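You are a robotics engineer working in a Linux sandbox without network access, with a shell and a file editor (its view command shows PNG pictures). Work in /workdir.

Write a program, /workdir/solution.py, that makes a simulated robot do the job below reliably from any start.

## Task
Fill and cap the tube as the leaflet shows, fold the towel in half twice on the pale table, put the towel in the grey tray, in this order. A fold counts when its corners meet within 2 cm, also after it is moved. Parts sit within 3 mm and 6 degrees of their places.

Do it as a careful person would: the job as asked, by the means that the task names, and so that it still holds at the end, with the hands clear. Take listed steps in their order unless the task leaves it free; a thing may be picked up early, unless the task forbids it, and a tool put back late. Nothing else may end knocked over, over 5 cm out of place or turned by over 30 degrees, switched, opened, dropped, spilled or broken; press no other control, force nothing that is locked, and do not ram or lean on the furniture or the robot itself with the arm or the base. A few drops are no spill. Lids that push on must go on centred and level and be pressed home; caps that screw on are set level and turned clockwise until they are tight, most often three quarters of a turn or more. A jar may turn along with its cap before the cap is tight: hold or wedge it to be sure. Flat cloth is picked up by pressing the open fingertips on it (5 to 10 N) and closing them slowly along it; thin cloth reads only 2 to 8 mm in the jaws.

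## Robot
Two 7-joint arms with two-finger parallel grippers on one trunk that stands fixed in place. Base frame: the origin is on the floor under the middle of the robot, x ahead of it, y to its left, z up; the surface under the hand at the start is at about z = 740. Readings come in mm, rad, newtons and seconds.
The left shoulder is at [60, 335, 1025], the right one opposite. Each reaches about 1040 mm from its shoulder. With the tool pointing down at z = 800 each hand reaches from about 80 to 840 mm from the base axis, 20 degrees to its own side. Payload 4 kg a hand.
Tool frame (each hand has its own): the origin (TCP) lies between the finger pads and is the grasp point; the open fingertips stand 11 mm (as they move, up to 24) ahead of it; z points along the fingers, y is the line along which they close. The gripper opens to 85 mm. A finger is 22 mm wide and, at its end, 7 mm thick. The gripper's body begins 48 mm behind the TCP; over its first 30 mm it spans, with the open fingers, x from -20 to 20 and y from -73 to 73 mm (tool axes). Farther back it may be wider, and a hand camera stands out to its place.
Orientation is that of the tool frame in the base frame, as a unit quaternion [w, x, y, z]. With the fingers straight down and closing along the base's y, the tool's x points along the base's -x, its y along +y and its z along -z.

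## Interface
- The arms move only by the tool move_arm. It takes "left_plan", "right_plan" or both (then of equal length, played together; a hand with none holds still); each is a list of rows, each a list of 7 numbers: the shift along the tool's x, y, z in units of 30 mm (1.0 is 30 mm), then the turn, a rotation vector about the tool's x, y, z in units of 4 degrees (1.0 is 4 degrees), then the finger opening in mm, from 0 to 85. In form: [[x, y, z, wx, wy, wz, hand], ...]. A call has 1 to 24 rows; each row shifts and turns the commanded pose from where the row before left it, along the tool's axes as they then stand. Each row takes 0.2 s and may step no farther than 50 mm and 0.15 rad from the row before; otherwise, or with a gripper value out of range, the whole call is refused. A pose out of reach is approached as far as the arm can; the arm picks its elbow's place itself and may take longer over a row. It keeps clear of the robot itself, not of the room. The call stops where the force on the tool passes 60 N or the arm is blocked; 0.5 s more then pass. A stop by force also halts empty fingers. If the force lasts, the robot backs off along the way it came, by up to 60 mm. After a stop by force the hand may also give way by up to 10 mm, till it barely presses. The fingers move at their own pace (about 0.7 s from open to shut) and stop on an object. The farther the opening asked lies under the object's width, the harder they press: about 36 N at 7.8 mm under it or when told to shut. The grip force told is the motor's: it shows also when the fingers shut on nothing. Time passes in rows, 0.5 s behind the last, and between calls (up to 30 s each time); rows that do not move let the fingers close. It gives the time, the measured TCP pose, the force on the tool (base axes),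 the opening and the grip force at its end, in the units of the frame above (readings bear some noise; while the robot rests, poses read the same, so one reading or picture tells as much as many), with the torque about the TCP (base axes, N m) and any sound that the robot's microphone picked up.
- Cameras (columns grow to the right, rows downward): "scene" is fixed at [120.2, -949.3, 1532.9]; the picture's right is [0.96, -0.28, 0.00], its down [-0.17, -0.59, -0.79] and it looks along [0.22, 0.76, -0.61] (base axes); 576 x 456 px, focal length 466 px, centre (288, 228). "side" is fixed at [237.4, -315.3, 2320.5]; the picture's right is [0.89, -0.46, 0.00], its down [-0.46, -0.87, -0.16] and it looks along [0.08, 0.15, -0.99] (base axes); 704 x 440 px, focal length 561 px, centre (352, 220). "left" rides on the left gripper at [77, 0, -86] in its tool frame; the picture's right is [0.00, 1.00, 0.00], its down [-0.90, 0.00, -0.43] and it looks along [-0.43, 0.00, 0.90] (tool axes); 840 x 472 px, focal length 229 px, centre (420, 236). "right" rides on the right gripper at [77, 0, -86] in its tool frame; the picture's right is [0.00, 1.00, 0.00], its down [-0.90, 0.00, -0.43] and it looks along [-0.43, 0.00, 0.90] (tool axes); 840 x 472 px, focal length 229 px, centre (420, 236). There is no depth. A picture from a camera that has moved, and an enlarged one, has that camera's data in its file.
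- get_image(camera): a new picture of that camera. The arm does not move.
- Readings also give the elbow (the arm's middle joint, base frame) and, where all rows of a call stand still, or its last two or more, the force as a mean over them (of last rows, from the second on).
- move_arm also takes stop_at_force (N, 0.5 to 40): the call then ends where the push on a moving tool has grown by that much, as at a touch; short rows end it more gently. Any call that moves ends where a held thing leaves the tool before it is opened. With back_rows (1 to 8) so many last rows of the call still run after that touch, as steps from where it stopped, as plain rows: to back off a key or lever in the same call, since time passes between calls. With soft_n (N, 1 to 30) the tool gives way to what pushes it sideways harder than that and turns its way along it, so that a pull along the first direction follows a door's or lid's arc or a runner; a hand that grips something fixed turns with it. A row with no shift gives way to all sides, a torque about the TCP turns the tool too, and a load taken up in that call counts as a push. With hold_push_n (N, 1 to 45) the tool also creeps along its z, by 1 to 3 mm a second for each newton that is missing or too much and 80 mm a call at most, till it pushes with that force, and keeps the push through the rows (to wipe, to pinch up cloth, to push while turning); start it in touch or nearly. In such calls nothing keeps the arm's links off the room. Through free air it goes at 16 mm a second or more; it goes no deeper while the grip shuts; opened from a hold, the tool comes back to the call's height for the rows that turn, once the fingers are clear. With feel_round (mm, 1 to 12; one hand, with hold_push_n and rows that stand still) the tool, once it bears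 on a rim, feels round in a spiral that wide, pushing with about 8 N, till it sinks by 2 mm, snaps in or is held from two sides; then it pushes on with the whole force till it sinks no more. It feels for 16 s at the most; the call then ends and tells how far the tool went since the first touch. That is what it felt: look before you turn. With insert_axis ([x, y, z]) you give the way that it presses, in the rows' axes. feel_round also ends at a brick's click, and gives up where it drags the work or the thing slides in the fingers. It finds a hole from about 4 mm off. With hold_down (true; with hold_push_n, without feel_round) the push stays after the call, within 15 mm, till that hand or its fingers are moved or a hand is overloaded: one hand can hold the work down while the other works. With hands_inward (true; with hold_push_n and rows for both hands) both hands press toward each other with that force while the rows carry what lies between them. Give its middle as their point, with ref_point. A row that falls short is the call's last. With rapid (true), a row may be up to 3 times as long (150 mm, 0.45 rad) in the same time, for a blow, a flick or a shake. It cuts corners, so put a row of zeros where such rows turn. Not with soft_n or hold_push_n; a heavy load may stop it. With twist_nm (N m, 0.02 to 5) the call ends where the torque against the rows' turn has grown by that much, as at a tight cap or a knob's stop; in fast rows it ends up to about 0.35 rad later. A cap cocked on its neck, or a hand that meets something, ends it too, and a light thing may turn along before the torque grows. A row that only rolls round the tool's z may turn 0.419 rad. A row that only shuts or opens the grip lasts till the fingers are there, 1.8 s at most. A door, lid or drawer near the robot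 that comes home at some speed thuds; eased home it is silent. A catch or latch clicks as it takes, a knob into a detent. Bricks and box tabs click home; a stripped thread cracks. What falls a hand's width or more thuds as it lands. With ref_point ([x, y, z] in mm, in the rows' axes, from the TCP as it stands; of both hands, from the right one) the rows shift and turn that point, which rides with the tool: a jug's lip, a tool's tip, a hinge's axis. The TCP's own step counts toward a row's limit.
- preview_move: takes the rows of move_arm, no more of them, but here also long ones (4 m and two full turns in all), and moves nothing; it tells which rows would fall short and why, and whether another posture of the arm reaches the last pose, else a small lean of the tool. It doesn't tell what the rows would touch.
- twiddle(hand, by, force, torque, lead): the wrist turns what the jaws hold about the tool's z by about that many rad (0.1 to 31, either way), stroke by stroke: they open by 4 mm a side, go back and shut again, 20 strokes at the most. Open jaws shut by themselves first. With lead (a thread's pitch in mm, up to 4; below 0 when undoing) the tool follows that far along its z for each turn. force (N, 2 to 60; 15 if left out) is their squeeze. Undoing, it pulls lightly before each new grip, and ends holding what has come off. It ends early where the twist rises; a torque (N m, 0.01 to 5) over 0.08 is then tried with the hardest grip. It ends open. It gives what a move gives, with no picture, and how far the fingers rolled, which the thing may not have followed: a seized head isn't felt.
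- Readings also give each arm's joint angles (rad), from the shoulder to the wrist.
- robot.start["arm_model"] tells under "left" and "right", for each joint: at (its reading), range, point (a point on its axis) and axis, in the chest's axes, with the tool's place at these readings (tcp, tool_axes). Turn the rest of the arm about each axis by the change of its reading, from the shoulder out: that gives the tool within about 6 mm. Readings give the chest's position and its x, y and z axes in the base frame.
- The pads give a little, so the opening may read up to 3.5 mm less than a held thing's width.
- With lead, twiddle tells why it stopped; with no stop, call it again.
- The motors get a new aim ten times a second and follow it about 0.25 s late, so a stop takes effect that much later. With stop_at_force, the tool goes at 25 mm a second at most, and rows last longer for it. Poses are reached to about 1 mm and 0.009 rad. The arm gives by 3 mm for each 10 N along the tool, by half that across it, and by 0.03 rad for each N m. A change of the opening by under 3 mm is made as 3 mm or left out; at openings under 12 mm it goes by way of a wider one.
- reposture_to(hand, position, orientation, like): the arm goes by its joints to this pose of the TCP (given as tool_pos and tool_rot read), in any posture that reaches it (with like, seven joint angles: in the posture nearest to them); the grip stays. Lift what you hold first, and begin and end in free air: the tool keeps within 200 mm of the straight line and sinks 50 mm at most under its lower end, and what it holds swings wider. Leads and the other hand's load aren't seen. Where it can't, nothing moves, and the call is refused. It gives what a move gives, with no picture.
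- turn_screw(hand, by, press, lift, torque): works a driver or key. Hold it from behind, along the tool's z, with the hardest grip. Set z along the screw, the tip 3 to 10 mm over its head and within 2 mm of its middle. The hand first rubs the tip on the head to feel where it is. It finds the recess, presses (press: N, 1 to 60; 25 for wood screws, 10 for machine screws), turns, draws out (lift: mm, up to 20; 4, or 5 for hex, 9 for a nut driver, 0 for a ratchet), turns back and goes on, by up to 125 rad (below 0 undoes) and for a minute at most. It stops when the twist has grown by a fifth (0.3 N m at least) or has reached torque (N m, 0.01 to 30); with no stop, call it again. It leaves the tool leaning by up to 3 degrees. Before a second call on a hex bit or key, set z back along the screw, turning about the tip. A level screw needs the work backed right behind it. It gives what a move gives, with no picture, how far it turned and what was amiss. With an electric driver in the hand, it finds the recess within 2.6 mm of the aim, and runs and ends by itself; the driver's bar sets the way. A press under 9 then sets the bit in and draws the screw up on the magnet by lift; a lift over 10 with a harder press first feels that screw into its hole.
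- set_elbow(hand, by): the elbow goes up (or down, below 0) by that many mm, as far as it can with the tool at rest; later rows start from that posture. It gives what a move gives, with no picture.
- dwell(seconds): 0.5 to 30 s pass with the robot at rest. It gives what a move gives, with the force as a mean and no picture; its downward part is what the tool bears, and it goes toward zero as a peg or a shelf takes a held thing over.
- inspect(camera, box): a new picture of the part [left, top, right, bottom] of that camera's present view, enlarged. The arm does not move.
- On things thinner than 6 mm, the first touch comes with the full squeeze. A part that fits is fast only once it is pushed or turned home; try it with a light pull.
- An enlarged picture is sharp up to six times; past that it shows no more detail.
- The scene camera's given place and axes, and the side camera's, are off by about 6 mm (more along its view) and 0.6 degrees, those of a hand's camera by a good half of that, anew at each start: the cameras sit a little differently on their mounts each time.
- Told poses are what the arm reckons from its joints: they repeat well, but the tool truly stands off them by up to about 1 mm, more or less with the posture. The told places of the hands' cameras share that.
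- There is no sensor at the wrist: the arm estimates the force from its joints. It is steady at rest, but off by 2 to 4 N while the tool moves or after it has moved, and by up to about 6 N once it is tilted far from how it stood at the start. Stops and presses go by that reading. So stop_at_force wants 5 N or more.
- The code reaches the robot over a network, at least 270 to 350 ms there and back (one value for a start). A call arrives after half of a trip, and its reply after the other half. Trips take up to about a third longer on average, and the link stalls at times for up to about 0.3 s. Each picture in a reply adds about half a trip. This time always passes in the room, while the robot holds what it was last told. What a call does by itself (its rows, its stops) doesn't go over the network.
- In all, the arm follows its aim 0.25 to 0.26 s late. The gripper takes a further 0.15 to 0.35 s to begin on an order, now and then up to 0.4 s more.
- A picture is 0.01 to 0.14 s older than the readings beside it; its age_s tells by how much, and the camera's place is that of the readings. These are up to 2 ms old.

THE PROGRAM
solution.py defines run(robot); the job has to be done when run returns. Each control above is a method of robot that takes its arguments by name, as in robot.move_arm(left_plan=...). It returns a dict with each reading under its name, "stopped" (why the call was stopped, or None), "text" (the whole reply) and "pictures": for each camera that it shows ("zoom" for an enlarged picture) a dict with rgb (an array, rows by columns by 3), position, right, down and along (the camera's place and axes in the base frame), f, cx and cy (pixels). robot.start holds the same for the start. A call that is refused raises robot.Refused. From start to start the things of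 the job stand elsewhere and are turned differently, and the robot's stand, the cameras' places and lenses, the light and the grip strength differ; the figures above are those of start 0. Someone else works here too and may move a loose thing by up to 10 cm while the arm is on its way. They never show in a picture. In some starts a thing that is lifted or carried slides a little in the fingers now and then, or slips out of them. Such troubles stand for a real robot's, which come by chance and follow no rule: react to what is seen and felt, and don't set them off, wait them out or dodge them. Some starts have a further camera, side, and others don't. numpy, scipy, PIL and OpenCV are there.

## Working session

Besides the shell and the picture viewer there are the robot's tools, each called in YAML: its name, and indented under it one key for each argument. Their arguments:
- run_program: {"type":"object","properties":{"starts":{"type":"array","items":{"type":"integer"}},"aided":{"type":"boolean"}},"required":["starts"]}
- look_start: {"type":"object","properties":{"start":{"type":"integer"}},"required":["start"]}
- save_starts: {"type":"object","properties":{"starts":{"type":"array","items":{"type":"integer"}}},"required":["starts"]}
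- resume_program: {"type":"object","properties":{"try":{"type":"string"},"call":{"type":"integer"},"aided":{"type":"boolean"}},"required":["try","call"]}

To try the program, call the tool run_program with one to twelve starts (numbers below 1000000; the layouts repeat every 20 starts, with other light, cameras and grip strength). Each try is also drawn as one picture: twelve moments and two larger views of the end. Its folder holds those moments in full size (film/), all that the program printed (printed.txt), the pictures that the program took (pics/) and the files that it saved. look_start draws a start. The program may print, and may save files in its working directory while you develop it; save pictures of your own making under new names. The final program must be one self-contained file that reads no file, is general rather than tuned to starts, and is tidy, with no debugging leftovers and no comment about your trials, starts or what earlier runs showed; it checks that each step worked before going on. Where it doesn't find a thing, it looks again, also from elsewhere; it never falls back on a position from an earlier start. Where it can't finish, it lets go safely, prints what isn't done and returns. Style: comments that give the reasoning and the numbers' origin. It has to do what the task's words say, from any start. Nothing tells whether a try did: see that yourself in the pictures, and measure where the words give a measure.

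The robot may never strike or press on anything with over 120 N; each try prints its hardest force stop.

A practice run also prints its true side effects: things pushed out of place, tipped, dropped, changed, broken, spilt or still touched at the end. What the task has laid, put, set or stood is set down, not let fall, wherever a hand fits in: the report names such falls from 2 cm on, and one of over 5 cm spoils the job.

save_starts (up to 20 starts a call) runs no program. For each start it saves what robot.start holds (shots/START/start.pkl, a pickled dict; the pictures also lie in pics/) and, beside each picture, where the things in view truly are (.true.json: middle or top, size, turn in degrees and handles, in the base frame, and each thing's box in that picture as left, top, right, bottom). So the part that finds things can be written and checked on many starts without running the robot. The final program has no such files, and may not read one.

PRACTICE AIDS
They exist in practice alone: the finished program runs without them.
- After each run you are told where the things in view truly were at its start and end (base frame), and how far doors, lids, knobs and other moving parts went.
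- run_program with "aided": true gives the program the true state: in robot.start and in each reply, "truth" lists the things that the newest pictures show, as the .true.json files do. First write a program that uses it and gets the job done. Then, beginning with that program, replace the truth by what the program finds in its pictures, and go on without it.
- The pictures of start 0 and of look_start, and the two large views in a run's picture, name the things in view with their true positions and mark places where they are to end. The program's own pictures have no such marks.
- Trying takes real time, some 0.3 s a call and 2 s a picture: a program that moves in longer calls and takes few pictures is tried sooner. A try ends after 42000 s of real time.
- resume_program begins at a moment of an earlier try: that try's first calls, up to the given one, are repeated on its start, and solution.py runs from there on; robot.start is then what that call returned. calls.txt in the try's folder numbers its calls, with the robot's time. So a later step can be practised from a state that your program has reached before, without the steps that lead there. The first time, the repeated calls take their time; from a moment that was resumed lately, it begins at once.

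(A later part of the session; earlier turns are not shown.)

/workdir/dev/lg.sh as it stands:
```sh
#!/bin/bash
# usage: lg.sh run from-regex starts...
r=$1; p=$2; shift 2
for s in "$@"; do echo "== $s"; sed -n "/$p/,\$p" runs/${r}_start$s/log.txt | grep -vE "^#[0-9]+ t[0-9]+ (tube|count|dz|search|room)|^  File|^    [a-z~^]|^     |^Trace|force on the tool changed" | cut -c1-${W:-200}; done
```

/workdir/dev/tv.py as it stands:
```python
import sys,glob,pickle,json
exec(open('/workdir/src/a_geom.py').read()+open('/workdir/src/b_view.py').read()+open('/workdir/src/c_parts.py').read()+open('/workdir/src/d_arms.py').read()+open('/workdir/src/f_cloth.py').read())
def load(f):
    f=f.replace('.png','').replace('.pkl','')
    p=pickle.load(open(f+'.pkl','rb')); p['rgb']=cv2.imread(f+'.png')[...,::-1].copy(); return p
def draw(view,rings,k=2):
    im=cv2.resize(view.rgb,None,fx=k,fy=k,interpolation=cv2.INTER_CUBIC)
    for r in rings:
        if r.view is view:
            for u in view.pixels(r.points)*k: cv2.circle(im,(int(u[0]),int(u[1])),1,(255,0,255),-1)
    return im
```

```bash
cd /workdir && W=230 dev/lg.sh 036 'lane' 61 66 73 | cut -c1-230
```

```text
== 61
#191 t285 lane 555 42.2 [ 649. -110.] [1.  0.3]
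   #193 right hand out of reach, approached as far as the arm can: row 1
#194 t289 @heap <448,-312 a60 r8/95> <403,-63 a121 r64/61> <338,-71 a146 r8/8> | 273,-147,1 350,-103,1 354,-79,21 448,-313,8
#196 t293 tip <456,-319 a73 r62/94 C>
#199 t301 @pinched right | 273,-147,1 350,-103,1 354,-79,21 451,-312,9 | r 443,-297,-3 w4.1/35
#206 t320 @tail -250.4 <489,-137 a98 r103/124 C> d265 a28 e1 <317,-234 a91 r126/137 C> d177 a17 e0 | 316,-233,0 442,-157,0 364,-310,61 398,-372,268
#209 t326 @corner left <319,-232 a95 r132/143 C> | 316,-233,0 442,-158,0 374,-336,37 398,-433,223
#212 t334 @pinched left | 327,-224,0 441,-158,0 375,-337,37 398,-433,223 | l 340,-235,0 w4.1/36
#214 t340 @lifted left right | 403,21,337 412,38,103 269,-330,154 411,-312,350 | l 405,3,337 w4.1/35 r 405,-328,337 w3.2/35
#215 t343 @taut 382.3 [-0.4, 3.1, -1.3] | 403,17,336 395,15,98 295,-404,140 410,-368,351
#217 t349 @hanging | 574,22,269 566,26,31 457,-385,74 582,-351,280 | l 573,4,268 w4.1/35 r 576,-367,266 w3.2/35
#219 t353 @sheet 1 [551.4   2.2] <554,20 a91 r166/179 C> | 379,20,106 553,20,0 398,-337,0 387,-349,121
   #226 right hand out of reach, approached as far as the arm can: row 1
#227 t375 @laid <236,-406 a346 r8/8> <337,-439 a55 r8/88> <535,11 a91 r293/280 C> <258,17 a91 r537/280 C> | 259,18,0 535,11,0 389,-339,0 233,-375,8
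   #228 right hand out of reach, approached as far as the arm can: row 11 (row 11: joint 1 at its end (1 is at the shoulder); short by 19.0 mm and 0.122 rad)
#228 t380 @SHORT None | 259,18,0 535,11,0 389,-339,0 233,-375,8 | l 400,259,303 w50.8/0 r 498,-41,155 w44.8/0
#228 t380 @amiss a pose was out of reach | 259,18,0 535,11,0 389,-339,0 233,-375,8
   #231 right hand out of reach, approached as far as the arm can: row 1 (row 1: joint 1 at its end (1 is at the shoulder); short by 5.0 mm and 0.0 rad)
#231 t383 @SHORT None | 259,18,0 535,11,0 389,-339,0 233,-375,8 | l 400,259,303 w60.8/0 r 498,-42,188 w59.9/0
#231 t383 @amiss a pose was out of reach | 259,18,0 535,11,0 389,-339,0 233,-375,8
    TowelJob(arms,tj.board,tj.tube).run()
<run_path>.Failed: the towel could not be spread
== 66
#163 t233 lane 555 16.7 [ 673. -110.] [ 1.  -0.3]
#165 t236 @heap <590,-230 a61 r116/105> <482,-16 a109 r60/84 C> <379,-216 a81 r68/57 C> | 371,-124,0 436,-69,1 433,-36,5 591,-231,5
#167 t240 tip <592,-230 a66 r137/107>
#171 t256 @pinched right | 371,-124,0 436,-69,1 433,-36,5 592,-231,11 | r 571,-221,-2 w4.5/24
#178 t278 @tail -250.0 <531,-249 a80 r107/482 C> d205 a11 e1 <351,-127 a91 r90/104 C> d289 a48 e0 <351,-127 a91 r90/104 C> d289 a43 e1 | 530,-248,3 352,-126,3 502,-433,62 397,-389,269
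#181 t285 @corner left <530,-250 a88 r117/242 C> | 530,-248,3 351,-127,3 487,-485,11 397,-449,224
#184 t293 @pinched left | 517,-250,10 345,-127,3 492,-486,13 397,-449,225 | l 515,-253,2 w4.5/25
   #186 left hand out of reach, approached as far as the arm can: row 6 (row 6: joint 4 at its end (1 is at the shoulder); short by 9.0 mm and 0.035 rad)
#186 t297 @SHORT None | 518,-244,89 320,-202,3 439,-438,136 344,-451,355 | l 514,-250,80 w4.5/25 r 364,-463,336 w3.2/24
#186 t297 @amiss a pose was out of reach | 518,-244,89 320,-202,3 439,-438,136 344,-451,355
   #189 left hand out of reach, approached as far as the arm can: row 3 (row 3: joint 4 at its end (1 is at the shoulder); short by 11.0 mm and 0.0 rad)
#194 t331 @heap <320,-206 a90 r89/268 C> <569,-252 a82 r150/236 C> <437,-564 a103 r63/79 C> | 571,-254,3 318,-203,3 420,-449,4 347,-440,36
#196 t334 tip <319,-202 a92 r90/110 C>
#200 t352 @pinched right | 566,-248,2 324,-200,17 420,-446,4 347,-436,38 | r 333,-222,1 w4.5/24
#207 t372 @tail -250.0 <485,-120 a88 r120/114 C> d302 a9 e1 | 431,-395,24 414,-433,261 320,-194,0 488,-118,0
#213 t390 @tail -204.7 <425,-77 a88 r128/117 C> d336 a51 e0 <425,-77 a88 r128/117 C> d336 a36 e1 | 444,-418,19 426,-422,262 357,-243,0 426,-75,0
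#219 t410 @tail -69.9 <511,-236 a104 r128/122 C> d205 a5 e1 <334,-135 a73 r250/128 C> d286 a16 e0 <334,-135 a73 r250/128 C> d286 a57 e1 | 415,-305,50 399,-394,271 462,-254,0 412,-156,0
#222 t418 @corner left <507,-236 a106 r156/123 C> | 416,-324,38 399,-452,225 463,-256,0 412,-157,0
#226 t429 @pinched left | 426,-331,33 399,-452,225 479,-268,-1 413,-158,0 | l 492,-240,7 w4.8/24
#228 t434 @lifted left right | 407,-205,151 387,-350,358 409,-42,316 366,43,95 | l 403,-22,337 w4.8/25 r 405,-354,338 w3.8/24
#229 t437 @taut 355.7 [-0.6, 2.4, -0.5] | 407,-221,177 388,-378,358 408,-46,316 379,35,93
#231 t442 @hanging | 278,-212,83 263,-361,292 281,-41,247 242,38,24 | l 274,-21,268 w4.8/24 r 281,-364,266 w3.8/24
#233 t445 @sheet -1 [299.1 -23.3] None | 433,-289,0 453,-360,128 476,-43,86 308,58,0
#235 t452 @hanging | 279,-221,73 263,-360,293 282,-42,249 247,37,23 | l 274,-23,269 w4.8/25 r 281,-363,267 w3.8/25
#237 t455 @sheet -1 [299.1 -23.3] None | 394,-222,0 453,-360,127 476,-42,85 308,54,0
#248 t485 @tail -160.1 <521,-262 a109 r239/119 C> d188 a1 e1 <343,-69 a87 r686/72 C> d348 a15 e0 | 441,-441,15 425,-406,269 446,-270,4 344,-68,0
#254 t503 @tail -290.1 <513,-145 a89 r131/74 C> d289 a19 e1 | 423,-353,30 399,-430,265 344,-225,0 514,-142,0
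#261 t526 @tail -115.0 <372,-99 a95 r98/186 C> d314 a50 e0 <372,-99 a95 r98/186 C> d314 a44 e1 <314,-160 a104 r57/92 C> d267 a13 e0 | 481,-403,22 412,-396,271 469,-239,0 311,-164,1
#264 t531 @corner left <310,-171 a110 r8/98> | 474,-448,4 412,-456,226 471,-243,0 310,-169,1
#267 t538 @pinched left | 481,-451,4 412,-456,226 470,-241,0 293,-182,1 | l 330,-178,4 w0.0/20
#272 t545 @corner left <293,-183 a107 r8/100> | 483,-453,4 412,-456,226 470,-241,0 293,-183,1
#275 t552 @pinched left | 487,-463,4 412,-456,226 468,-232,0 282,-195,0 | l 313,-189,3 w0.0/19
#280 t558 @corner left <282,-197 a112 r8/99> | 488,-463,4 412,-456,226 468,-232,0 281,-195,0
#284 t572 @pinched left | 493,-467,4 412,-456,226 466,-218,0 270,-209,0 | l 304,-202,6 w0.0/20
    TowelJob(arms,tj.board,tj.tube).run()
<run_path>.Failed: the towel could not be spread
== 73
#162 t228 lane 555 130 [ 766. -110.] [1.  0.1]
   #164 right hand out of reach, approached as far as the arm can: row 1
#165 t232 @heap <586,-159 a57 r101/103> <472,65 a94 r59/88 C> <380,-140 a86 r69/8> | 365,-53,0 430,7,0 431,33,3 588,-160,9
#167 t236 tip <589,-160 a59 r8/106>
#171 t251 @pinched right | 365,-53,0 430,7,0 430,34,3 586,-158,16 | r 568,-148,-3 w3.2/30
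#178 t271 @tail -250.0 <334,-61 a88 r73/104 C> d249 a0 e0 | 472,-173,0 336,-61,5 480,-282,67 399,-282,273
#181 t276 @corner left <336,-59 a89 r85/112 C> | 473,-174,0 336,-61,5 482,-365,23 399,-342,229
#185 t291 @pinched left | 473,-174,0 353,-67,27 482,-365,23 399,-342,229 | l 354,-72,1 w4.0/29
#187 t296 @lifted left right | 484,47,113 406,96,362 492,-233,158 411,-222,357 | l 406,91,337 w4.0/29 r 405,-240,337 w2.9/30
#188 t302 @taut 451.7 [2.1, 2.7, 0.6] | 371,-34,143 406,96,363 405,-296,156 411,-343,356
#198 t330 @tail -204.6 <435,-29 a93 r136/70 C> d272 a40 e0 <435,-29 a93 r136/70 C> d272 a52 e1 | 463,-143,0 343,-133,5 431,-229,67 390,-292,273
#201 t338 @corner left <430,-26 a85 r146/89 C> | 462,-144,0 343,-136,5 481,-287,28 390,-352,228
#206 t359 @pinched left | 478,-127,0 343,-132,5 481,-287,28 390,-352,228 | l 432,-47,1 w4.7/29
#208 t364 @lifted left right | 401,85,232 359,93,227 490,-270,153 412,-222,358 | l 406,89,337 w4.7/30 r 405,-240,338 w2.9/29
#209 t370 @taut 426.7 [2.1, 3.7, -0.1] | 410,34,253 369,104,231 430,-326,144 411,-323,357
#211 t375 @hanging | 607,49,174 575,104,158 635,-316,69 612,-305,288 | l 605,91,268 w4.7/29 r 605,-323,267 w2.9/30
#213 t378 @sheet 1 [580.  90.] None | 425,50,15 367,101,5 525,-311,0 415,-304,128
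#215 t385 @hanging | 610,49,173 562,108,162 637,-317,71 612,-304,289 | l 605,90,268 w4.7/28 r 605,-322,269 w2.9/29
#217 t388 @sheet 1 [580.  90.] None | 423,51,19 368,99,2 526,-311,0 415,-303,128
#228 t421 @tail -69.6 | 458,-30,17 476,-99,-1 394,-322,58 413,-317,275
#234 t436 @tail -160.1 | 496,-87,3 457,-124,0 349,-294,66 388,-306,274
#240 t455 @tail -290.2 | 455,-143,0 336,-157,1 429,-249,56 410,-283,274
#247 t476 @tail -114.6 | 420,-32,9 489,-84,0 409,-316,44 400,-312,273
#254 t491 @heap <375,-237 a88 r75/79 C> <359,-149 a144 r8/77> <481,-49 a113 r8/64> | 419,-32,6 488,-84,0 449,-264,0 544,-137,17
#256 t496 tip <403,-249 a124 r8/8>
#258 t498 tip <399,-248 a122 r8/8>
#261 t507 @pinched right | 404,-43,8 485,-81,0 413,-269,0 536,-101,9 | r 412,-226,5 w8.3/28
#267 t525 @tail -250.4 <327,-142 a81 r140/96 C> d174 a5 e0 | 437,-125,0 477,-122,0 386,-254,242 357,-321,121
#270 t530 @corner left <326,-131 a78 r126/126 C> | 438,-124,0 480,-126,0 385,-315,196 357,-407,76
#275 t551 @pinched left | 422,-117,0 459,-127,0 385,-315,196 350,-406,79 | l 346,-140,4 w4.7/29
#277 t557 @lifted left right | 360,116,253 399,83,232 426,-197,328 359,-300,200 | l 407,90,338 w4.7/29 r 405,-240,337 w6.1/21
#278 t560 @taut 390.4 [1.4, 5.2, -0.3] | 383,108,239 408,53,233 430,-262,328 361,-332,195
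#280 t566 @hanging | 585,118,171 604,66,161 629,-245,259 559,-325,128 | l 604,91,268 w4.7/29 r 605,-286,269 w6.1/21
#282 t570 @sheet 1 [580.  90.] None | 390,98,4 436,66,0 434,-246,96 408,-317,0
#284 t578 @hanging | 585,119,172 602,67,162 627,-243,258 584,-328,125 | l 605,90,268 w4.7/29 r 604,-284,268 w6.1/20
#286 t582 @sheet 1 [580.  90.] None | 385,98,6 430,69,1 433,-244,97 427,-319,0
   #296 left hand out of reach, approached as far as the arm can: row 1
#297 t611 @tail -204.6 | 431,-43,3 438,-77,34 367,-280,239 435,-391,127
#303 t630 @tail -69.9 <413,-35 a93 r359/91 C> d264 a25 e0 | 415,-32,2 366,-196,0 426,-333,237 476,-260,127
#306 t636 @corner left <419,-38 a95 r179/95 C> | 419,-37,2 366,-197,0 427,-391,192 475,-302,85
#309 t644 @pinched left | 432,-46,0 366,-196,0 427,-391,192 474,-297,87 | l 425,-60,0 w4.3/30
#311 t651 @lifted left right | 404,106,337 341,53,107 366,-262,323 503,-200,211 | l 405,90,337 w4.3/30 r 404,-241,337 w5.8/21
#312 t656 @taut 449.5 [2.4, 2.8, -0.7] | 403,105,337 402,-35,141 367,-380,323 469,-240,232
   #322 left hand out of reach, approached as far as the arm can: row 1
#323 t687 @tail -159.9 <434,-60 a87 r111/90 C> d242 a24 e0 <335,-152 a93 r178/62 C> d164 a17 e0 | 434,-60,0 336,-152,0 369,-321,238 451,-352,122
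#326 t692 @corner left <337,-149 a91 r178/72 C> | 435,-67,0 336,-152,0 369,-382,193 454,-395,70
#329 t701 @pinched left | 432,-68,0 353,-155,0 368,-381,193 450,-404,73 | l 355,-163,0 w4.7/29
#331 t706 @lifted left right | 450,97,96 404,98,337 392,-197,327 426,-336,208 | l 405,90,337 w4.3/29 r 405,-241,337 w5.8/21
#332 t710 @taut 386.4 [0.1, 2.7, 0.3] | 405,53,103 404,94,337 369,-276,331 439,-381,202
#334 t715 @hanging | 612,68,25 604,100,268 570,-259,262 654,-361,134 | l 605,91,268 w4.3/29 r 605,-283,268 w6.1/21
#336 t719 @sheet 1 [580.  90.] <571,65 a93 r159/142 C> | 571,67,0 407,100,108 374,-258,100 429,-360,0
    TowelJob(arms,tj.board,tj.tube).run()
SystemError: time limit
```

```bash
cd /workdir; ls runs | awk -F_ '{print $1}' | uniq -c | tr '\n' ' '
```

```text
      8 007       1 008       6 009       8 010       8 012       7 013      11 014       7 015       6 016       6 017      10 018       6 019       1 020       1 021       3 022       1 023       1 024       1 025       1 026       1 027       1 028       1 029       1 030       1 031       5 032       2 033       1 034       1 035      12 036 
```

```bash
cd /workdir && cat src/d_arms.py src/f_cloth.py src/zdev.py; cat dev/pv.py dev/crop.py
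```

```text
# ---------------------------------------------------------------- arms

SHOULDER = {"left": np.array([60.0, 335, 1025]), "right": np.array([60.0, -335, 1025])}
WRIST, UPPER_ARM, FOREARM = 309.0, 421.0, 314.0  # from the arm model


# The hand in its own axes, as boxes: half-open fingers, linkage, body and wrist, the camera and
# the block opposite to it.
HAND_BOXES = np.array([[(-11, -36, -20), (11, 36, 20)], [(-20, -73, -85), (20, 73, -20)], [(-42, -42, -200), (42, 42, -85)],
                       [(-45, -45, -340), (45, 45, -200)], [(60, -22, -125), (112, 22, -82)], [(-56, -18, -115), (-28, 18, -82)]])
HAND_SHAPE = np.vstack([np.stack(np.meshgrid(*np.linspace(*box, 5).T), -1).reshape(-1, 3) for box in HAND_BOXES])


def gap_between(a, b):
    """Between the hands at two poses."""
    def from_boxes(points):
        outside = np.maximum(HAND_BOXES[:, :1] - points, points - HAND_BOXES[:, 1:])
        return np.linalg.norm(np.maximum(outside, 0), axis=-1).min()

    return min(from_boxes(a.to_tool(b.to_base(HAND_SHAPE))), from_boxes(b.to_tool(a.to_base(HAND_SHAPE))))


def strain(hand, pose):
    """0 for a pose that the arm takes with ease. It grows as the elbow nears its fold stop (at
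    241 mm from shoulder to wrist) or its full stretch, as the wrist nears its stop (at 120
    degrees), and as the upper arm nears the vertical, where the shoulder's joints wind up."""
    wrist = pose.p - WRIST * pose.axes[:, 2] - SHOULDER[hand]
    span = length(wrist)
    lift = np.arccos(np.clip((UPPER_ARM ** 2 + span ** 2 - FOREARM ** 2) / (2 * UPPER_ARM * span), -1, 1))
    upper_arm = np.arcsin(wrist[2] / span) + lift
    elbow = UPPER_ARM * at(np.cos(upper_arm) * unit(wrist[:2]), np.sin(upper_arm))
    bend = angle_between(wrist - elbow, pose.axes[:, 2])
    return (max(0, 275 - span) + max(0, span - 690) + max(0, np.degrees(upper_arm) - 85) + 3 * max(0, bend - 108)) / 10


class Arms:
    """The robot, moved by poses instead of rows."""

    def __init__(self, robot):
        self.robot, self.now = robot, robot.start
        self.yaw = {hand: 0.0 for hand in HANDS}
        self.opening = {hand: 85.0 for hand in HANDS}
        self.mount = {hand: np.zeros(6) for hand in HANDS}

    def pose(self, hand):
        w, x, y, z = self.now[hand + "_tool_rot"]
        pose = Pose.of(self.now[hand + "_tool_pos"], Rotation.from_quat([x, y, z, w]).as_matrix(), self.yaw[hand])
        self.yaw[hand] = pose.yaw
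        return pose

    def width(self, hand):
        return self.now[hand + "_grip_width"]

    def look(self, camera):
        return View(self.robot.get_image(camera=camera)["pictures"][camera], self.mount.get(camera, np.zeros(6)))

    def enlarge(self, hand, view, points, margin):
        """A closer look at the part of a hand's present view that holds these points."""
        around = np.array(points)[:, None] + margin * np.vstack([view.axes.T[:2], -view.axes.T[:2]])
        pixels = view.pixels(around.reshape(-1, 3))
        size = np.array(view.rgb.shape[1::-1])
        box = [*np.clip(pixels.min(axis=0), 0, size - 40), *np.clip(pixels.max(axis=0), 40, size)]
        return View(self.robot.inspect(camera=hand, box=[int(v) for v in box])["pictures"]["zoom"], self.mount[hand])

    def play(self, rows, **options):
        """Runs rows for one or both hands; True if none was stopped."""
        count = len(next(iter(rows.values())))
        for first in range(0, count, 24):
            plans = {hand + "_plan": plan[first:first + 24] for hand, plan in rows.items()}
            self.now = self.robot.move_arm(**plans, **options)
            for hand in rows:
                self.pose(hand)
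            if self.now["stopped"] or "out of reach" in self.now["text"]:
                return False
        return True

    def move(self, ways, step=45.0, **options):
        """Takes each hand in ways through its pose or list of poses, in step with the other,
        at `step` mm a row at most. True if they got there. Nothing moves if they would meet."""
        ways = {hand: way if isinstance(way, list) else [way] for hand, way in ways.items()}
        last = {hand: self.pose(hand) for hand in HANDS}
        least_gap = min(12, gap_between(*last.values()) - 2)
        rows = {hand: [] for hand in ways}
        for leg in range(max(map(len, ways.values()))):
            legs = {hand: (last[hand], way[min(leg, len(way) - 1)]) for hand, way in ways.items()}
            # A row may turn by 8.6 degrees.
            count = int(max(max(length(b.p - a.p) / step, np.hypot(b.yaw - a.yaw, length(b.lean - a.lean)) / 7.5)
                            for a, b in legs.values())) + 1
            for i in range(1, count + 1):
                for hand, (start, end) in legs.items():
                    a, b = last[hand], start.mix(end, i / count)
                    twist = Rotation.from_matrix(a.axes.T @ b.axes).as_rotvec(degrees=True)
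                    rows[hand].append([float(v) for v in (*a.to_tool(b.p) / 30, *twist / 4, self.opening[hand])])
                    last[hand] = b
                if gap_between(*last.values()) < least_gap:
                    note('GAP', last['left'].p, last['left'].yaw, last['right'].p, last['right'].yaw)
                    return False
        done = self.play(rows, **options)
        if done:
            self.yaw.update({hand: last[hand].yaw for hand in ways})
        return done

    def go(self, hand, way, step=45.0):
        """A move through free air, which has to succeed."""
        if not self.move({hand: way}, step):
            if "left the tool" in (self.now["stopped"] or ""):
                raise Dropped()
            raise Failed(f"the {hand} hand was stopped on its way")

    def raise_elbow(self, hand):
        """Moves leave the elbow swung out a little more each time, in the end as far as the
        wall. Right above the line from shoulder to wrist it is out of everything's way."""
        pose = self.pose(hand)
        sideways = unit(np.cross(pose.p - WRIST * pose.axes[:, 2] - SHOULDER[hand], UP))
        if abs((self.now[hand + "_elbow"] - SHOULDER[hand]) @ sideways) > 70:
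            self.now = self.robot.set_elbow(hand=hand, by=200)

    def settle(self, hand, pose):
        """Goes to a pose, then takes out the millimetre or two that a long move leaves."""
        for _ in range(3):
            self.go(hand, pose, 30)
            if length(self.pose(hand).p - pose.p) < 0.6:
                break

    def fingers(self, hands, openings, **options):
        for hand in hands:
            self.opening[hand] = openings[-1]
        return self.play({hand: [[0.0] * 6 + [float(o)] for o in openings] for hand in hands}, **options)


# ---------------------------------------------------------------- the towel in pictures

WORK_LOW, WORK_HIGH = np.array([100, -760]), np.array([800, 330])  # where the towel is looked for
CLOTH = TABLE + 3  # the middle of one layer


def left_of(v):
    return np.array([-v[1], v[0]])


class Outline:
    """The towel's outline on the level z, anticlockwise, a point to each millimetre. Where the
    towel shows in pieces, it is the largest one, or the largest near a given spot."""

    def __init__(self, view, z=CLOTH, spot=None):
        # Seen at a glancing angle the cloth greys. Against wood (-0.4) it still shows then.
        plan = view.plan(view.teal, z, WORK_LOW, WORK_HIGH, 0)
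        by_wood = (ndimage.maximum_filter(plan, 21) > 0.4) & (ndimage.minimum_filter(plan, 21) < -0.2)
        teal = plan > np.where(by_wood, 0.15, 0.3)
        teal = cv2.morphologyEx(np.uint8(teal), cv2.MORPH_CLOSE, np.ones((5, 5)))
        contours = cv2.findContours(teal, cv2.RETR_EXTERNAL, cv2.CHAIN_APPROX_NONE)[0]
        if spot is not None:
            contours = [c for c in contours if cv2.pointPolygonTest(c, (spot - WORK_LOW)[::-1], True) > -50]
        points = max(contours, key=cv2.contourArea, default=np.zeros((3, 1, 2)))[:, 0, ::-1] + WORK_LOW
        self.area = cv2.contourArea(np.float32(points), True)
        if self.area < 0:
            points, self.area = points[::-1], -self.area
        points = ndimage.gaussian_filter1d(np.float64(points), 1.5, axis=0, mode="wrap")
        points = np.vstack([points, points[:1]])
        run = np.r_[0, np.cumsum(np.linalg.norm(np.diff(points, axis=0), axis=1))]
        self.points = np.column_stack([np.interp(np.arange(run[-1] + 0.01), run, c) for c in points.T])

    def angles(self, reach):
        """The inner angle at each point, between the points `reach` mm before and behind it."""
        a, b = (np.roll(self.points, shift, 0) - self.points for shift in (-reach, reach))
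        return np.degrees(np.arctan2(a[:, 0] * b[:, 1] - a[:, 1] * b[:, 0], (a * b).sum(1))) % 360

    @cached_property
    def tips(self):
        if len(self.points) < 100:  # a speck, or nothing at all
            return []
        sharp = (self.angles(15) + self.angles(40)) / 2
        found = np.flatnonzero((sharp == ndimage.minimum_filter1d(sharp, 41, mode="wrap")) & (sharp < 135))
        return [Tip(np.roll(self.points, -i, 0)) for i in found]

    @cached_property
    def corners(self):
        """Of a towel that lies square: far left, near left, near right and far right."""
        axes = Box(self.points).axes
        axes = axes if abs(axes[0, 0]) > abs(axes[0, 1]) else np.array([axes[1] * np.sign(axes[1, 0]), axes[0] * np.sign(axes[0, 1])])
        return np.array([self.points[np.argmax(self.points @ (np.array(way) @ axes))] for way in ((1, 1), (-1, 1), (-1, -1), (1, -1))])

    def corner_at(self, spot, *ways):
        """Where the two edges meet that leave from about this spot in these ways, or None. The
        outline's own point would not do for layers that lie a little askew."""
        for _ in range(2):
            for way in ways:
                along, aside = ((self.points - spot) @ np.transpose([way, left_of(way)])).T
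                edge = aside[(18 < along) & (along < 65) & (abs(aside) < 40)]
                if len(edge) < 25:
                    return None
                spot = spot + np.median(edge) * left_of(way)
        return spot

    def tip_near(self, spot, within=np.inf):
        near = [tip for tip in self.tips if length(tip.p - spot[:2]) < within]
        return min(near, key=lambda tip: length(tip.p - spot[:2]), default=None)


class Tip:
    """A point of the outline that juts out. edges are the ways in which the outline leaves it,
    the second one anticlockwise of the first, and runs tell how far it follows each of them."""

    def __init__(self, points):
        self.sides = points[:len(points) // 2], points[:len(points) // 2:-1]
        self.p, self.edges, self.runs, feet = points[0], [], [], []
        self.end = points[0]  # where the outline itself turns
        for side in self.sides:
            near = side[8:60] if len(side) > 20 else side
            edge = np.linalg.svd(near - near.mean(axis=0))[2][0]
            self.edges.append(edge * np.sign(edge @ (near[-1] - self.p)))
            feet.append(near.mean(axis=0))
            astray = abs((side - feet[-1]) @ left_of(edge)) > 3 + 0.06 * np.arange(len(side))
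            self.runs.append(int(np.argmax(np.r_[astray[8:], True])) + 8)
        self.angle = (heading(self.edges[1]) - heading(self.edges[0])) % 360
        self.inward = toward(heading(self.edges[0]) + self.angle / 2)
        # A corner that lies single and flat is square, and blur only rounds it a little.
        self.clean = 72 < self.angle < 112 and min(self.runs) > 55
        if self.clean:
            crossing = feet[0] + self.edges[0] * np.linalg.solve(np.transpose(self.edges), feet[1] - feet[0])[0]
            self.clean = length(crossing - self.p) < 9
            self.p = crossing if self.clean else self.p


TRAY_HALF, TRAY_RIM = np.array([160.0, 105.0]), TABLE + 30


def find_tray(view):
    """The dark grey rectangle of the tray's rim, or None. The robot's stand is grey too and
    may adjoin it in the picture, so a rectangle of the right size is placed first."""
    red, green, blue = np.moveaxis(view.plan(view.logs, TRAY_RIM, WORK_LOW, WORK_HIGH), -1, 0)
    teal = view.plan(view.teal, TRAY_RIM, WORK_LOW, WORK_HIGH) > 0.3
    wood = np.nanpercentile((blue - red)[160:600, 80:800], 25)  # over the table alone
    grey = np.float32((blue - red > wood + 0.25) & (blue - red < wood + 1.0) & (green > 3.2) & ~teal)
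    cells = np.mgrid[-180:181:4, -180:181:4].transpose(1, 2, 0)
    best = 0, None, None
    for angle in range(-45, 46, 3):
        out = (abs(cells @ np.transpose([toward(angle), toward(angle + 90)])) - TRAY_HALF).max(axis=-1)
        inside, around = (-30 < out) & (out < 0), (0 < out) & (out < 16)
        score = cv2.filter2D(grey[::4, ::4], -1, np.float32(inside / inside.sum() - around / around.sum()),
                             borderType=cv2.BORDER_CONSTANT)
        best = max(best, (score.max(), 4 * np.array(np.unravel_index(score.argmax(), score.shape)), angle), key=lambda b: b[0])
    if best[0] < 0.6:
        return None
    cells = np.argwhere(ndimage.binary_opening(grey, iterations=2))
    out = (abs((cells - best[1]) @ np.transpose([toward(best[2]), toward(best[2] + 90)])) - TRAY_HALF).max(axis=-1)
    return Box(cells[out < 9] + WORK_LOW)


def rising_line(view, channel, near, far, faint):
    """The straight line across the towel's place, between two values of x, beyond which a channel
    is higher than before it. Returns a point on it and its normal, or None if there is none."""
    low, high = np.array([near - 120, -260]), np.array([far + 120, 40])
    towel = ndimage.binary_dilation(view.plan(view.teal, TABLE, low, high) > 0.2, iterations=6)
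    plan = np.where(towel, np.nan, view.plan(channel, TABLE, low, high))
    x, y = np.mgrid[near - 30:far + 30, low[1]:high[1]:3]
    best = 0.55, None
    for slope in np.arange(-0.5, 0.51, 0.02):
        rows = plan[np.int32(x + slope * (y + 110)) - low[0], y - low[1]]
        before, beyond = (np.mean([np.roll(rows, side * d, 0) for d in (2, 4, 6, 9)], axis=0) for side in (1, -1))
        step = (beyond - before)[30:-30] / faint
        # The cap lets a whole faint line beat a bold stretch; the rest finds the line's middle.
        score = np.nansum(np.clip(step, -1, 1) + np.clip(step, 0, 4) / 20, axis=1) / np.maximum(np.isfinite(step).sum(axis=1), 50)
        if score.max() > best[0]:
            best = score.max(), (np.array([near + score.argmax(), -110.0]), unit([1, -slope]))
    return best[1]

# ================= dev wrapper
import pickle, traceback, time
class Rec:
    def __init__(s, robot):
        s.r=robot; s.start=robot.start; s.log=[]; s.n=0; s.last=robot.start; s.truth=robot.start.get('truth',[]); s.Refused=robot.Refused; s.f=open('log.txt','w'); s.t0=time.time()
    def __getattr__(s,name):
        def call(**kw):
            if s.last["time_s"]>LIMIT[0]: raise SystemError("time limit")
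            r=getattr(s.r,name)(**kw); s.n+=1
            if 'time_s' in r: s.last=r
            s.truth=r.get('truth',s.truth)
            s.log.append((name,kw,{k:v for k,v in r.items() if k!='pictures'}))
            for cam,p in (r.get('pictures') or {}).items():
                nm='%03d_%s'%(s.n,cam if cam!='zoom' else kw['camera']+'z'); cv2.imwrite(nm+'.png',p['rgb'][...,::-1])
                pickle.dump(dict({k:v for k,v in p.items() if k!='rgb'},truth=s.truth,state={k:v for k,v in s.last.items() if k not in('pictures','truth','text')}),open(nm+'.pkl','wb'))
            extra=[l for l in r.get('text','').split('\n') if l and not l.startswith(('left_','right_','chest','time_s','left joints','right joints'))] if name in('move_arm','reposture_to','set_elbow') else []
            if extra: print('   #%d'%s.n,' / '.join(e[:170] for e in extra),file=s.f,flush=True)
            return r
        return call
def fmt(a):
    if isinstance(a,Tip): return '<%d,%d a%d r%d/%d%s>'%(*a.p.round(),a.angle,*a.runs,' C' if a.clean else '')
    if isinstance(a,Part):
        nm,h={'Shuttle':('practice shuttle',42.5),'HeldShuttle':('practice shuttle',42.5),'Tube':('clear tube',89.5),'Cap':('pull cap',13.5)}[type(a).__name__]
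        c=a.foot+h*a.axis; T=[t for t in REC.truth if t['name']==nm]; o='%s t%.1f'%(c.round(1),a.tilt)+(' seen%s'%a.shares.round(1) if hasattr(a,'shares') else '')
        if T:
            t=min(T,key=lambda t:length(c-t['centre'])); o+=' ERR %s t%d'%((c-t['centre']).round(1),t['tilt'])
        return o
    if isinstance(a,(np.ndarray,float)): return str(np.round(a,1))
    if isinstance(a,str) and 'time_s' in a: return ''
    return str(a)
def note(*a):
    try: _note(*a)
    except Exception as e: print('noteerr',repr(e),a,file=REC.f,flush=True)
def _note(*a):
    L=REC.last; o='#%d t%.0f '%(REC.n,L['time_s'])+' '.join(map(fmt,a))
    if a[0] in('inserted','end','touch','felt','hooked','drawn','levelled','push','eased','open','LOST','tube down','tube gripped'):
        T=[t for t in REC.truth if t['name']=='clear tube']
        o+=' tcp%s F%s w%s'%(L['left_tool_pos'],L['left_force'],L['left_grip_width'])
        if T:
            c=np.array(T[0]['centre']); o+=' tube%s t%d'%(c.astype(int),T[0]['tilt'])
            o+=''.join(' %s%s t%d'%(t['name'][:2],(np.array(t['centre'])-[c[0],c[1],0]).astype(int),t['tilt']) for t in REC.truth if t['name'] in(('practice shuttle','pull cap') if a[0] in('inserted','end','LOST') else ('pull cap',)) and (a[0]=='LOST' or length((t['centre']-c)[:2])<30))
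    if str(a[0])[0]=='@':
        T=[t for t in REC.truth if t['name']=='towel']
        if T: o+=' | '+' '.join('%d,%d,%d'%(c[0],c[1],c[2]-743) for c in T[0]['own_corners'])
        if T and a[0] in('@FOLD2','@TRAY'):
            c=np.array(T[0]['own_corners']); o+=' MAX %.0f'%max(length((p-q)[:2]) for p in c for q in c)
        if a[0] in('@pinched','@lifted','@down','@opened','@hanging','@SHORT'):
            o+=' | '+' '.join('%s %d,%d,%d w%.1f/%d'%(h[0],*(np.round(L[h+'_tool_pos'])-[0,0,767]),L[h+'_grip_width'],L[h+'_gripper_force']) for h in HANDS if h in [x for x in a if isinstance(x,str)] or a[0] in('@down','@hanging','@SHORT'))
    print(o,file=REC.f,flush=True)
DEV=True; LIMIT=[420]
def run(robot):
    global REC
    REC=Rec(robot)
    try: job(REC)
    except Exception as e:
        print('EXC',repr(e)); traceback.print_exc(file=REC.f)
    finally: pickle.dump(REC.log,open('log.pkl','wb')); REC.f.flush()
def resumed(robot):
    t=robot.start['time_s']; st=STATES[min(STATES,key=lambda k:abs(k-t))]; REC.n=st['n']
    print('STATE',st,file=REC.f); print('resumed at',t,list(STATES),file=REC.f)
    arms=Arms(robot); arms.yaw=dict(st['yaw']); arms.opening=dict(st['opening']); arms.mount={h:np.array(v) for h,v in st['mount'].items()}
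    def box(c,half,a): return Box(np.array(c)+np.array(half)*[[1,1],[1,-1],[-1,-1],[-1,1]]@np.array([toward(a),toward(a+90)]))
    class T: foot=np.array(st['tube'])
    j=TowelJob(arms,box(*st['board']),T); j.tray=box(*st['tray']); j.far,j.left=st['far'],st['left']; j.limit=j.far; LIMIT[0]+=t; j.leaflet=np.array(st['leaflet'][0]),unit(st['leaflet'][1])
    note('lane',j.far,j.left)
    return j,st['stage']
"""usage: pv.py out cols scale regex rundir...   plan views of the pictures at log lines matching regex"""
exec(open('/workdir/dev/tv.py').read())
import re,os
def plan_img(f,z=745,k=0.6,low=(170,-480),high=(650,190),label='',mount=None):
    p=load(f); v=View(p) if mount is None else View(p,mount)
    low,high=np.array(low),np.array(high)
    im=v.plan(v.rgb,z,low,high,0)[::-1,::-1].copy()   # up = +x, left = +y
    im=cv2.resize(im,None,fx=k,fy=k,interpolation=cv2.INTER_AREA)
    im=np.uint8(255*(im/255.)**0.7)
    def px(q): return tuple(np.int32(((high-np.array(q[:2]))*k)[::-1]))
    for t in p['truth']:
        if t['name']=='towel':
            for i,c in enumerate(t['own_corners']):
                if c[2]<900:
                    q=v.on_level(v.pixels(np.array(c)),z); cv2.circle(im,px(q),2,(255,0,0),-1); cv2.putText(im,str(i),tuple(np.add(px(q),(3,-2))),0,0.4,(255,255,0),1)
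    cv2.putText(im,label,(2,11),0,0.4,(255,0,0),1)
    return im
if __name__=='__main__':
    out,cols,k,rx=sys.argv[1],int(sys.argv[2]),float(sys.argv[3]),sys.argv[4]
    ims=[]
    for d in sys.argv[5:]:
        for l in open(f'/workdir/runs/{d}/log.txt'):
            if re.search(rx,l) and l.startswith('#'):
                n=int(l.split()[0][1:]); f=glob.glob(f'/workdir/runs/{d}/{n:03d}_*.pkl')
                if f: ims.append(plan_img(f[0],k=k,label=d[-2:]+' '+' '.join(l.split()[0:1]+l.split()[2:4])))
    while len(ims)%cols: ims.append(ims[0]*0)
    cv2.imwrite(out,np.vstack([np.hstack(ims[i:i+cols]) for i in range(0,len(ims),cols)])[...,::-1]); print(len(ims))
"""usage: crop.py out cols half k file:corner ...  crops round a true towel corner"""
exec(open('/workdir/dev/tv.py').read())
out,cols,half,k=sys.argv[1],int(sys.argv[2]),int(sys.argv[3]),float(sys.argv[4]); ims=[]
for a in sys.argv[5:]:
    f,c=a.split(':'); f=glob.glob('/workdir/runs/'+f+'_*.pkl')[0]; p=load(f); v=View(p)
    C=np.array([t for t in p['truth'] if t['name']=='towel'][0]['own_corners']); u=np.int32(v.pixels(C[int(c)]))
    im=cv2.copyMakeBorder(v.rgb,400,400,400,400,cv2.BORDER_CONSTANT)[u[1]+400-half:u[1]+400+half,u[0]+400-half:u[0]+400+half]
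    im=cv2.resize(np.uint8(255*(im/255.)**0.8),None,fx=k,fy=k,interpolation=cv2.INTER_CUBIC)
    for i,q in enumerate((v.pixels(C)-u+half)*k): cv2.circle(im,(int(q[0]),int(q[1])),2,(255,0,0),-1); cv2.putText(im,str(i),(int(q[0])+3,int(q[1])),0,0.4,(255,255,0),1)
    cv2.putText(im,a[-16:],(2,11),0,0.4,(255,0,0),1); ims.append(im)
while len(ims)%cols: ims.append(ims[0]*0)
cv2.imwrite(out,np.vstack([np.hstack(ims[i:i+cols]) for i in range(0,len(ims),cols)])[...,::-1])
```

```bash
cd /workdir
python dev/pv.py view/a.png 4 0.62 '@heap' 036_start6{0,1,2,4,5,6,7,8,9} 036_start7{0,2,3}; ls runs/036_start67 | tr '\n' ' '
```

```text
16
002_left.pkl 002_left.png 005_left.pkl 005_left.png 007_left.pkl 007_left.png 009_left.pkl 009_left.png 011_left.pkl 011_left.png 012_leftz.pkl 012_leftz.png 015_left.pkl 015_left.png 016_leftz.pkl 016_leftz.png 022_left.pkl 022_left.png 023_leftz.pkl 023_leftz.png 024_left.pkl 024_left.png 025_leftz.pkl 025_leftz.png 028_left.pkl 028_left.png 029_leftz.pkl 029_leftz.png 037_left.pkl 037_left.png 038_leftz.pkl 038_leftz.png 044_left.pkl 044_left.png 045_leftz.pkl 045_leftz.png 046_left.pkl 046_left.png 047_leftz.pkl 047_leftz.png 050_left.pkl 050_left.png 051_leftz.pkl 051_leftz.png 059_left.pkl 059_left.png 060_leftz.pkl 060_leftz.png 066_left.pkl 066_left.png 067_leftz.pkl 067_leftz.png 068_left.pkl 068_left.png 069_leftz.pkl 069_leftz.png 072_left.pkl 072_left.png 073_leftz.pkl 073_leftz.png 083_left.pkl 083_left.png 084_leftz.pkl 084_leftz.png 090_left.pkl 090_left.png 091_leftz.pkl 091_leftz.png 092_left.pkl 092_left.png 093_leftz.pkl 093_leftz.png 098_left.pkl 098_left.png 099_leftz.pkl 099_leftz.png 108_left.pkl 108_left.png 109_leftz.pkl 109_leftz.png 111_left.pkl 111_left.png 112_leftz.pkl 112_leftz.png 115_left.pkl 115_left.png 116_leftz.pkl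 116_leftz.png 122_left.pkl 122_left.png 123_leftz.pkl 123_leftz.png 124_left.pkl 124_left.png 125_leftz.pkl 125_leftz.png 130_left.pkl 130_left.png 131_leftz.pkl 131_leftz.png 143_left.pkl 143_left.png 146_right.pkl 146_right.png 149_right.pkl 149_right.png 151_right.pkl 151_right.png 153_right.pkl 153_right.png 156_right.pkl 156_right.png 158_right.pkl 158_right.png 168_left.pkl 168_left.png 174_left.pkl 174_left.png 177_left.pkl 177_left.png 193_left.pkl 193_left.png 196_left.pkl 196_left.png 206_left.pkl 206_left.png 210_left.pkl 210_left.png 216_right.pkl 216_right.png 219_left.pkl 219_left.png 220_right.pkl 220_right.png 229_left.pkl 229_left.png 230_right.pkl 230_right.png 232_left.pkl 232_left.png 233_right.pkl 233_right.png 237_left.pkl 237_left.png 238_right.pkl 238_right.png 242_right.pkl 242_right.png 245_left.pkl 245_left.png 246_right.pkl 246_right.png calls.txt film film.png log.pkl log.txt pics printed.txt solution.py 
```

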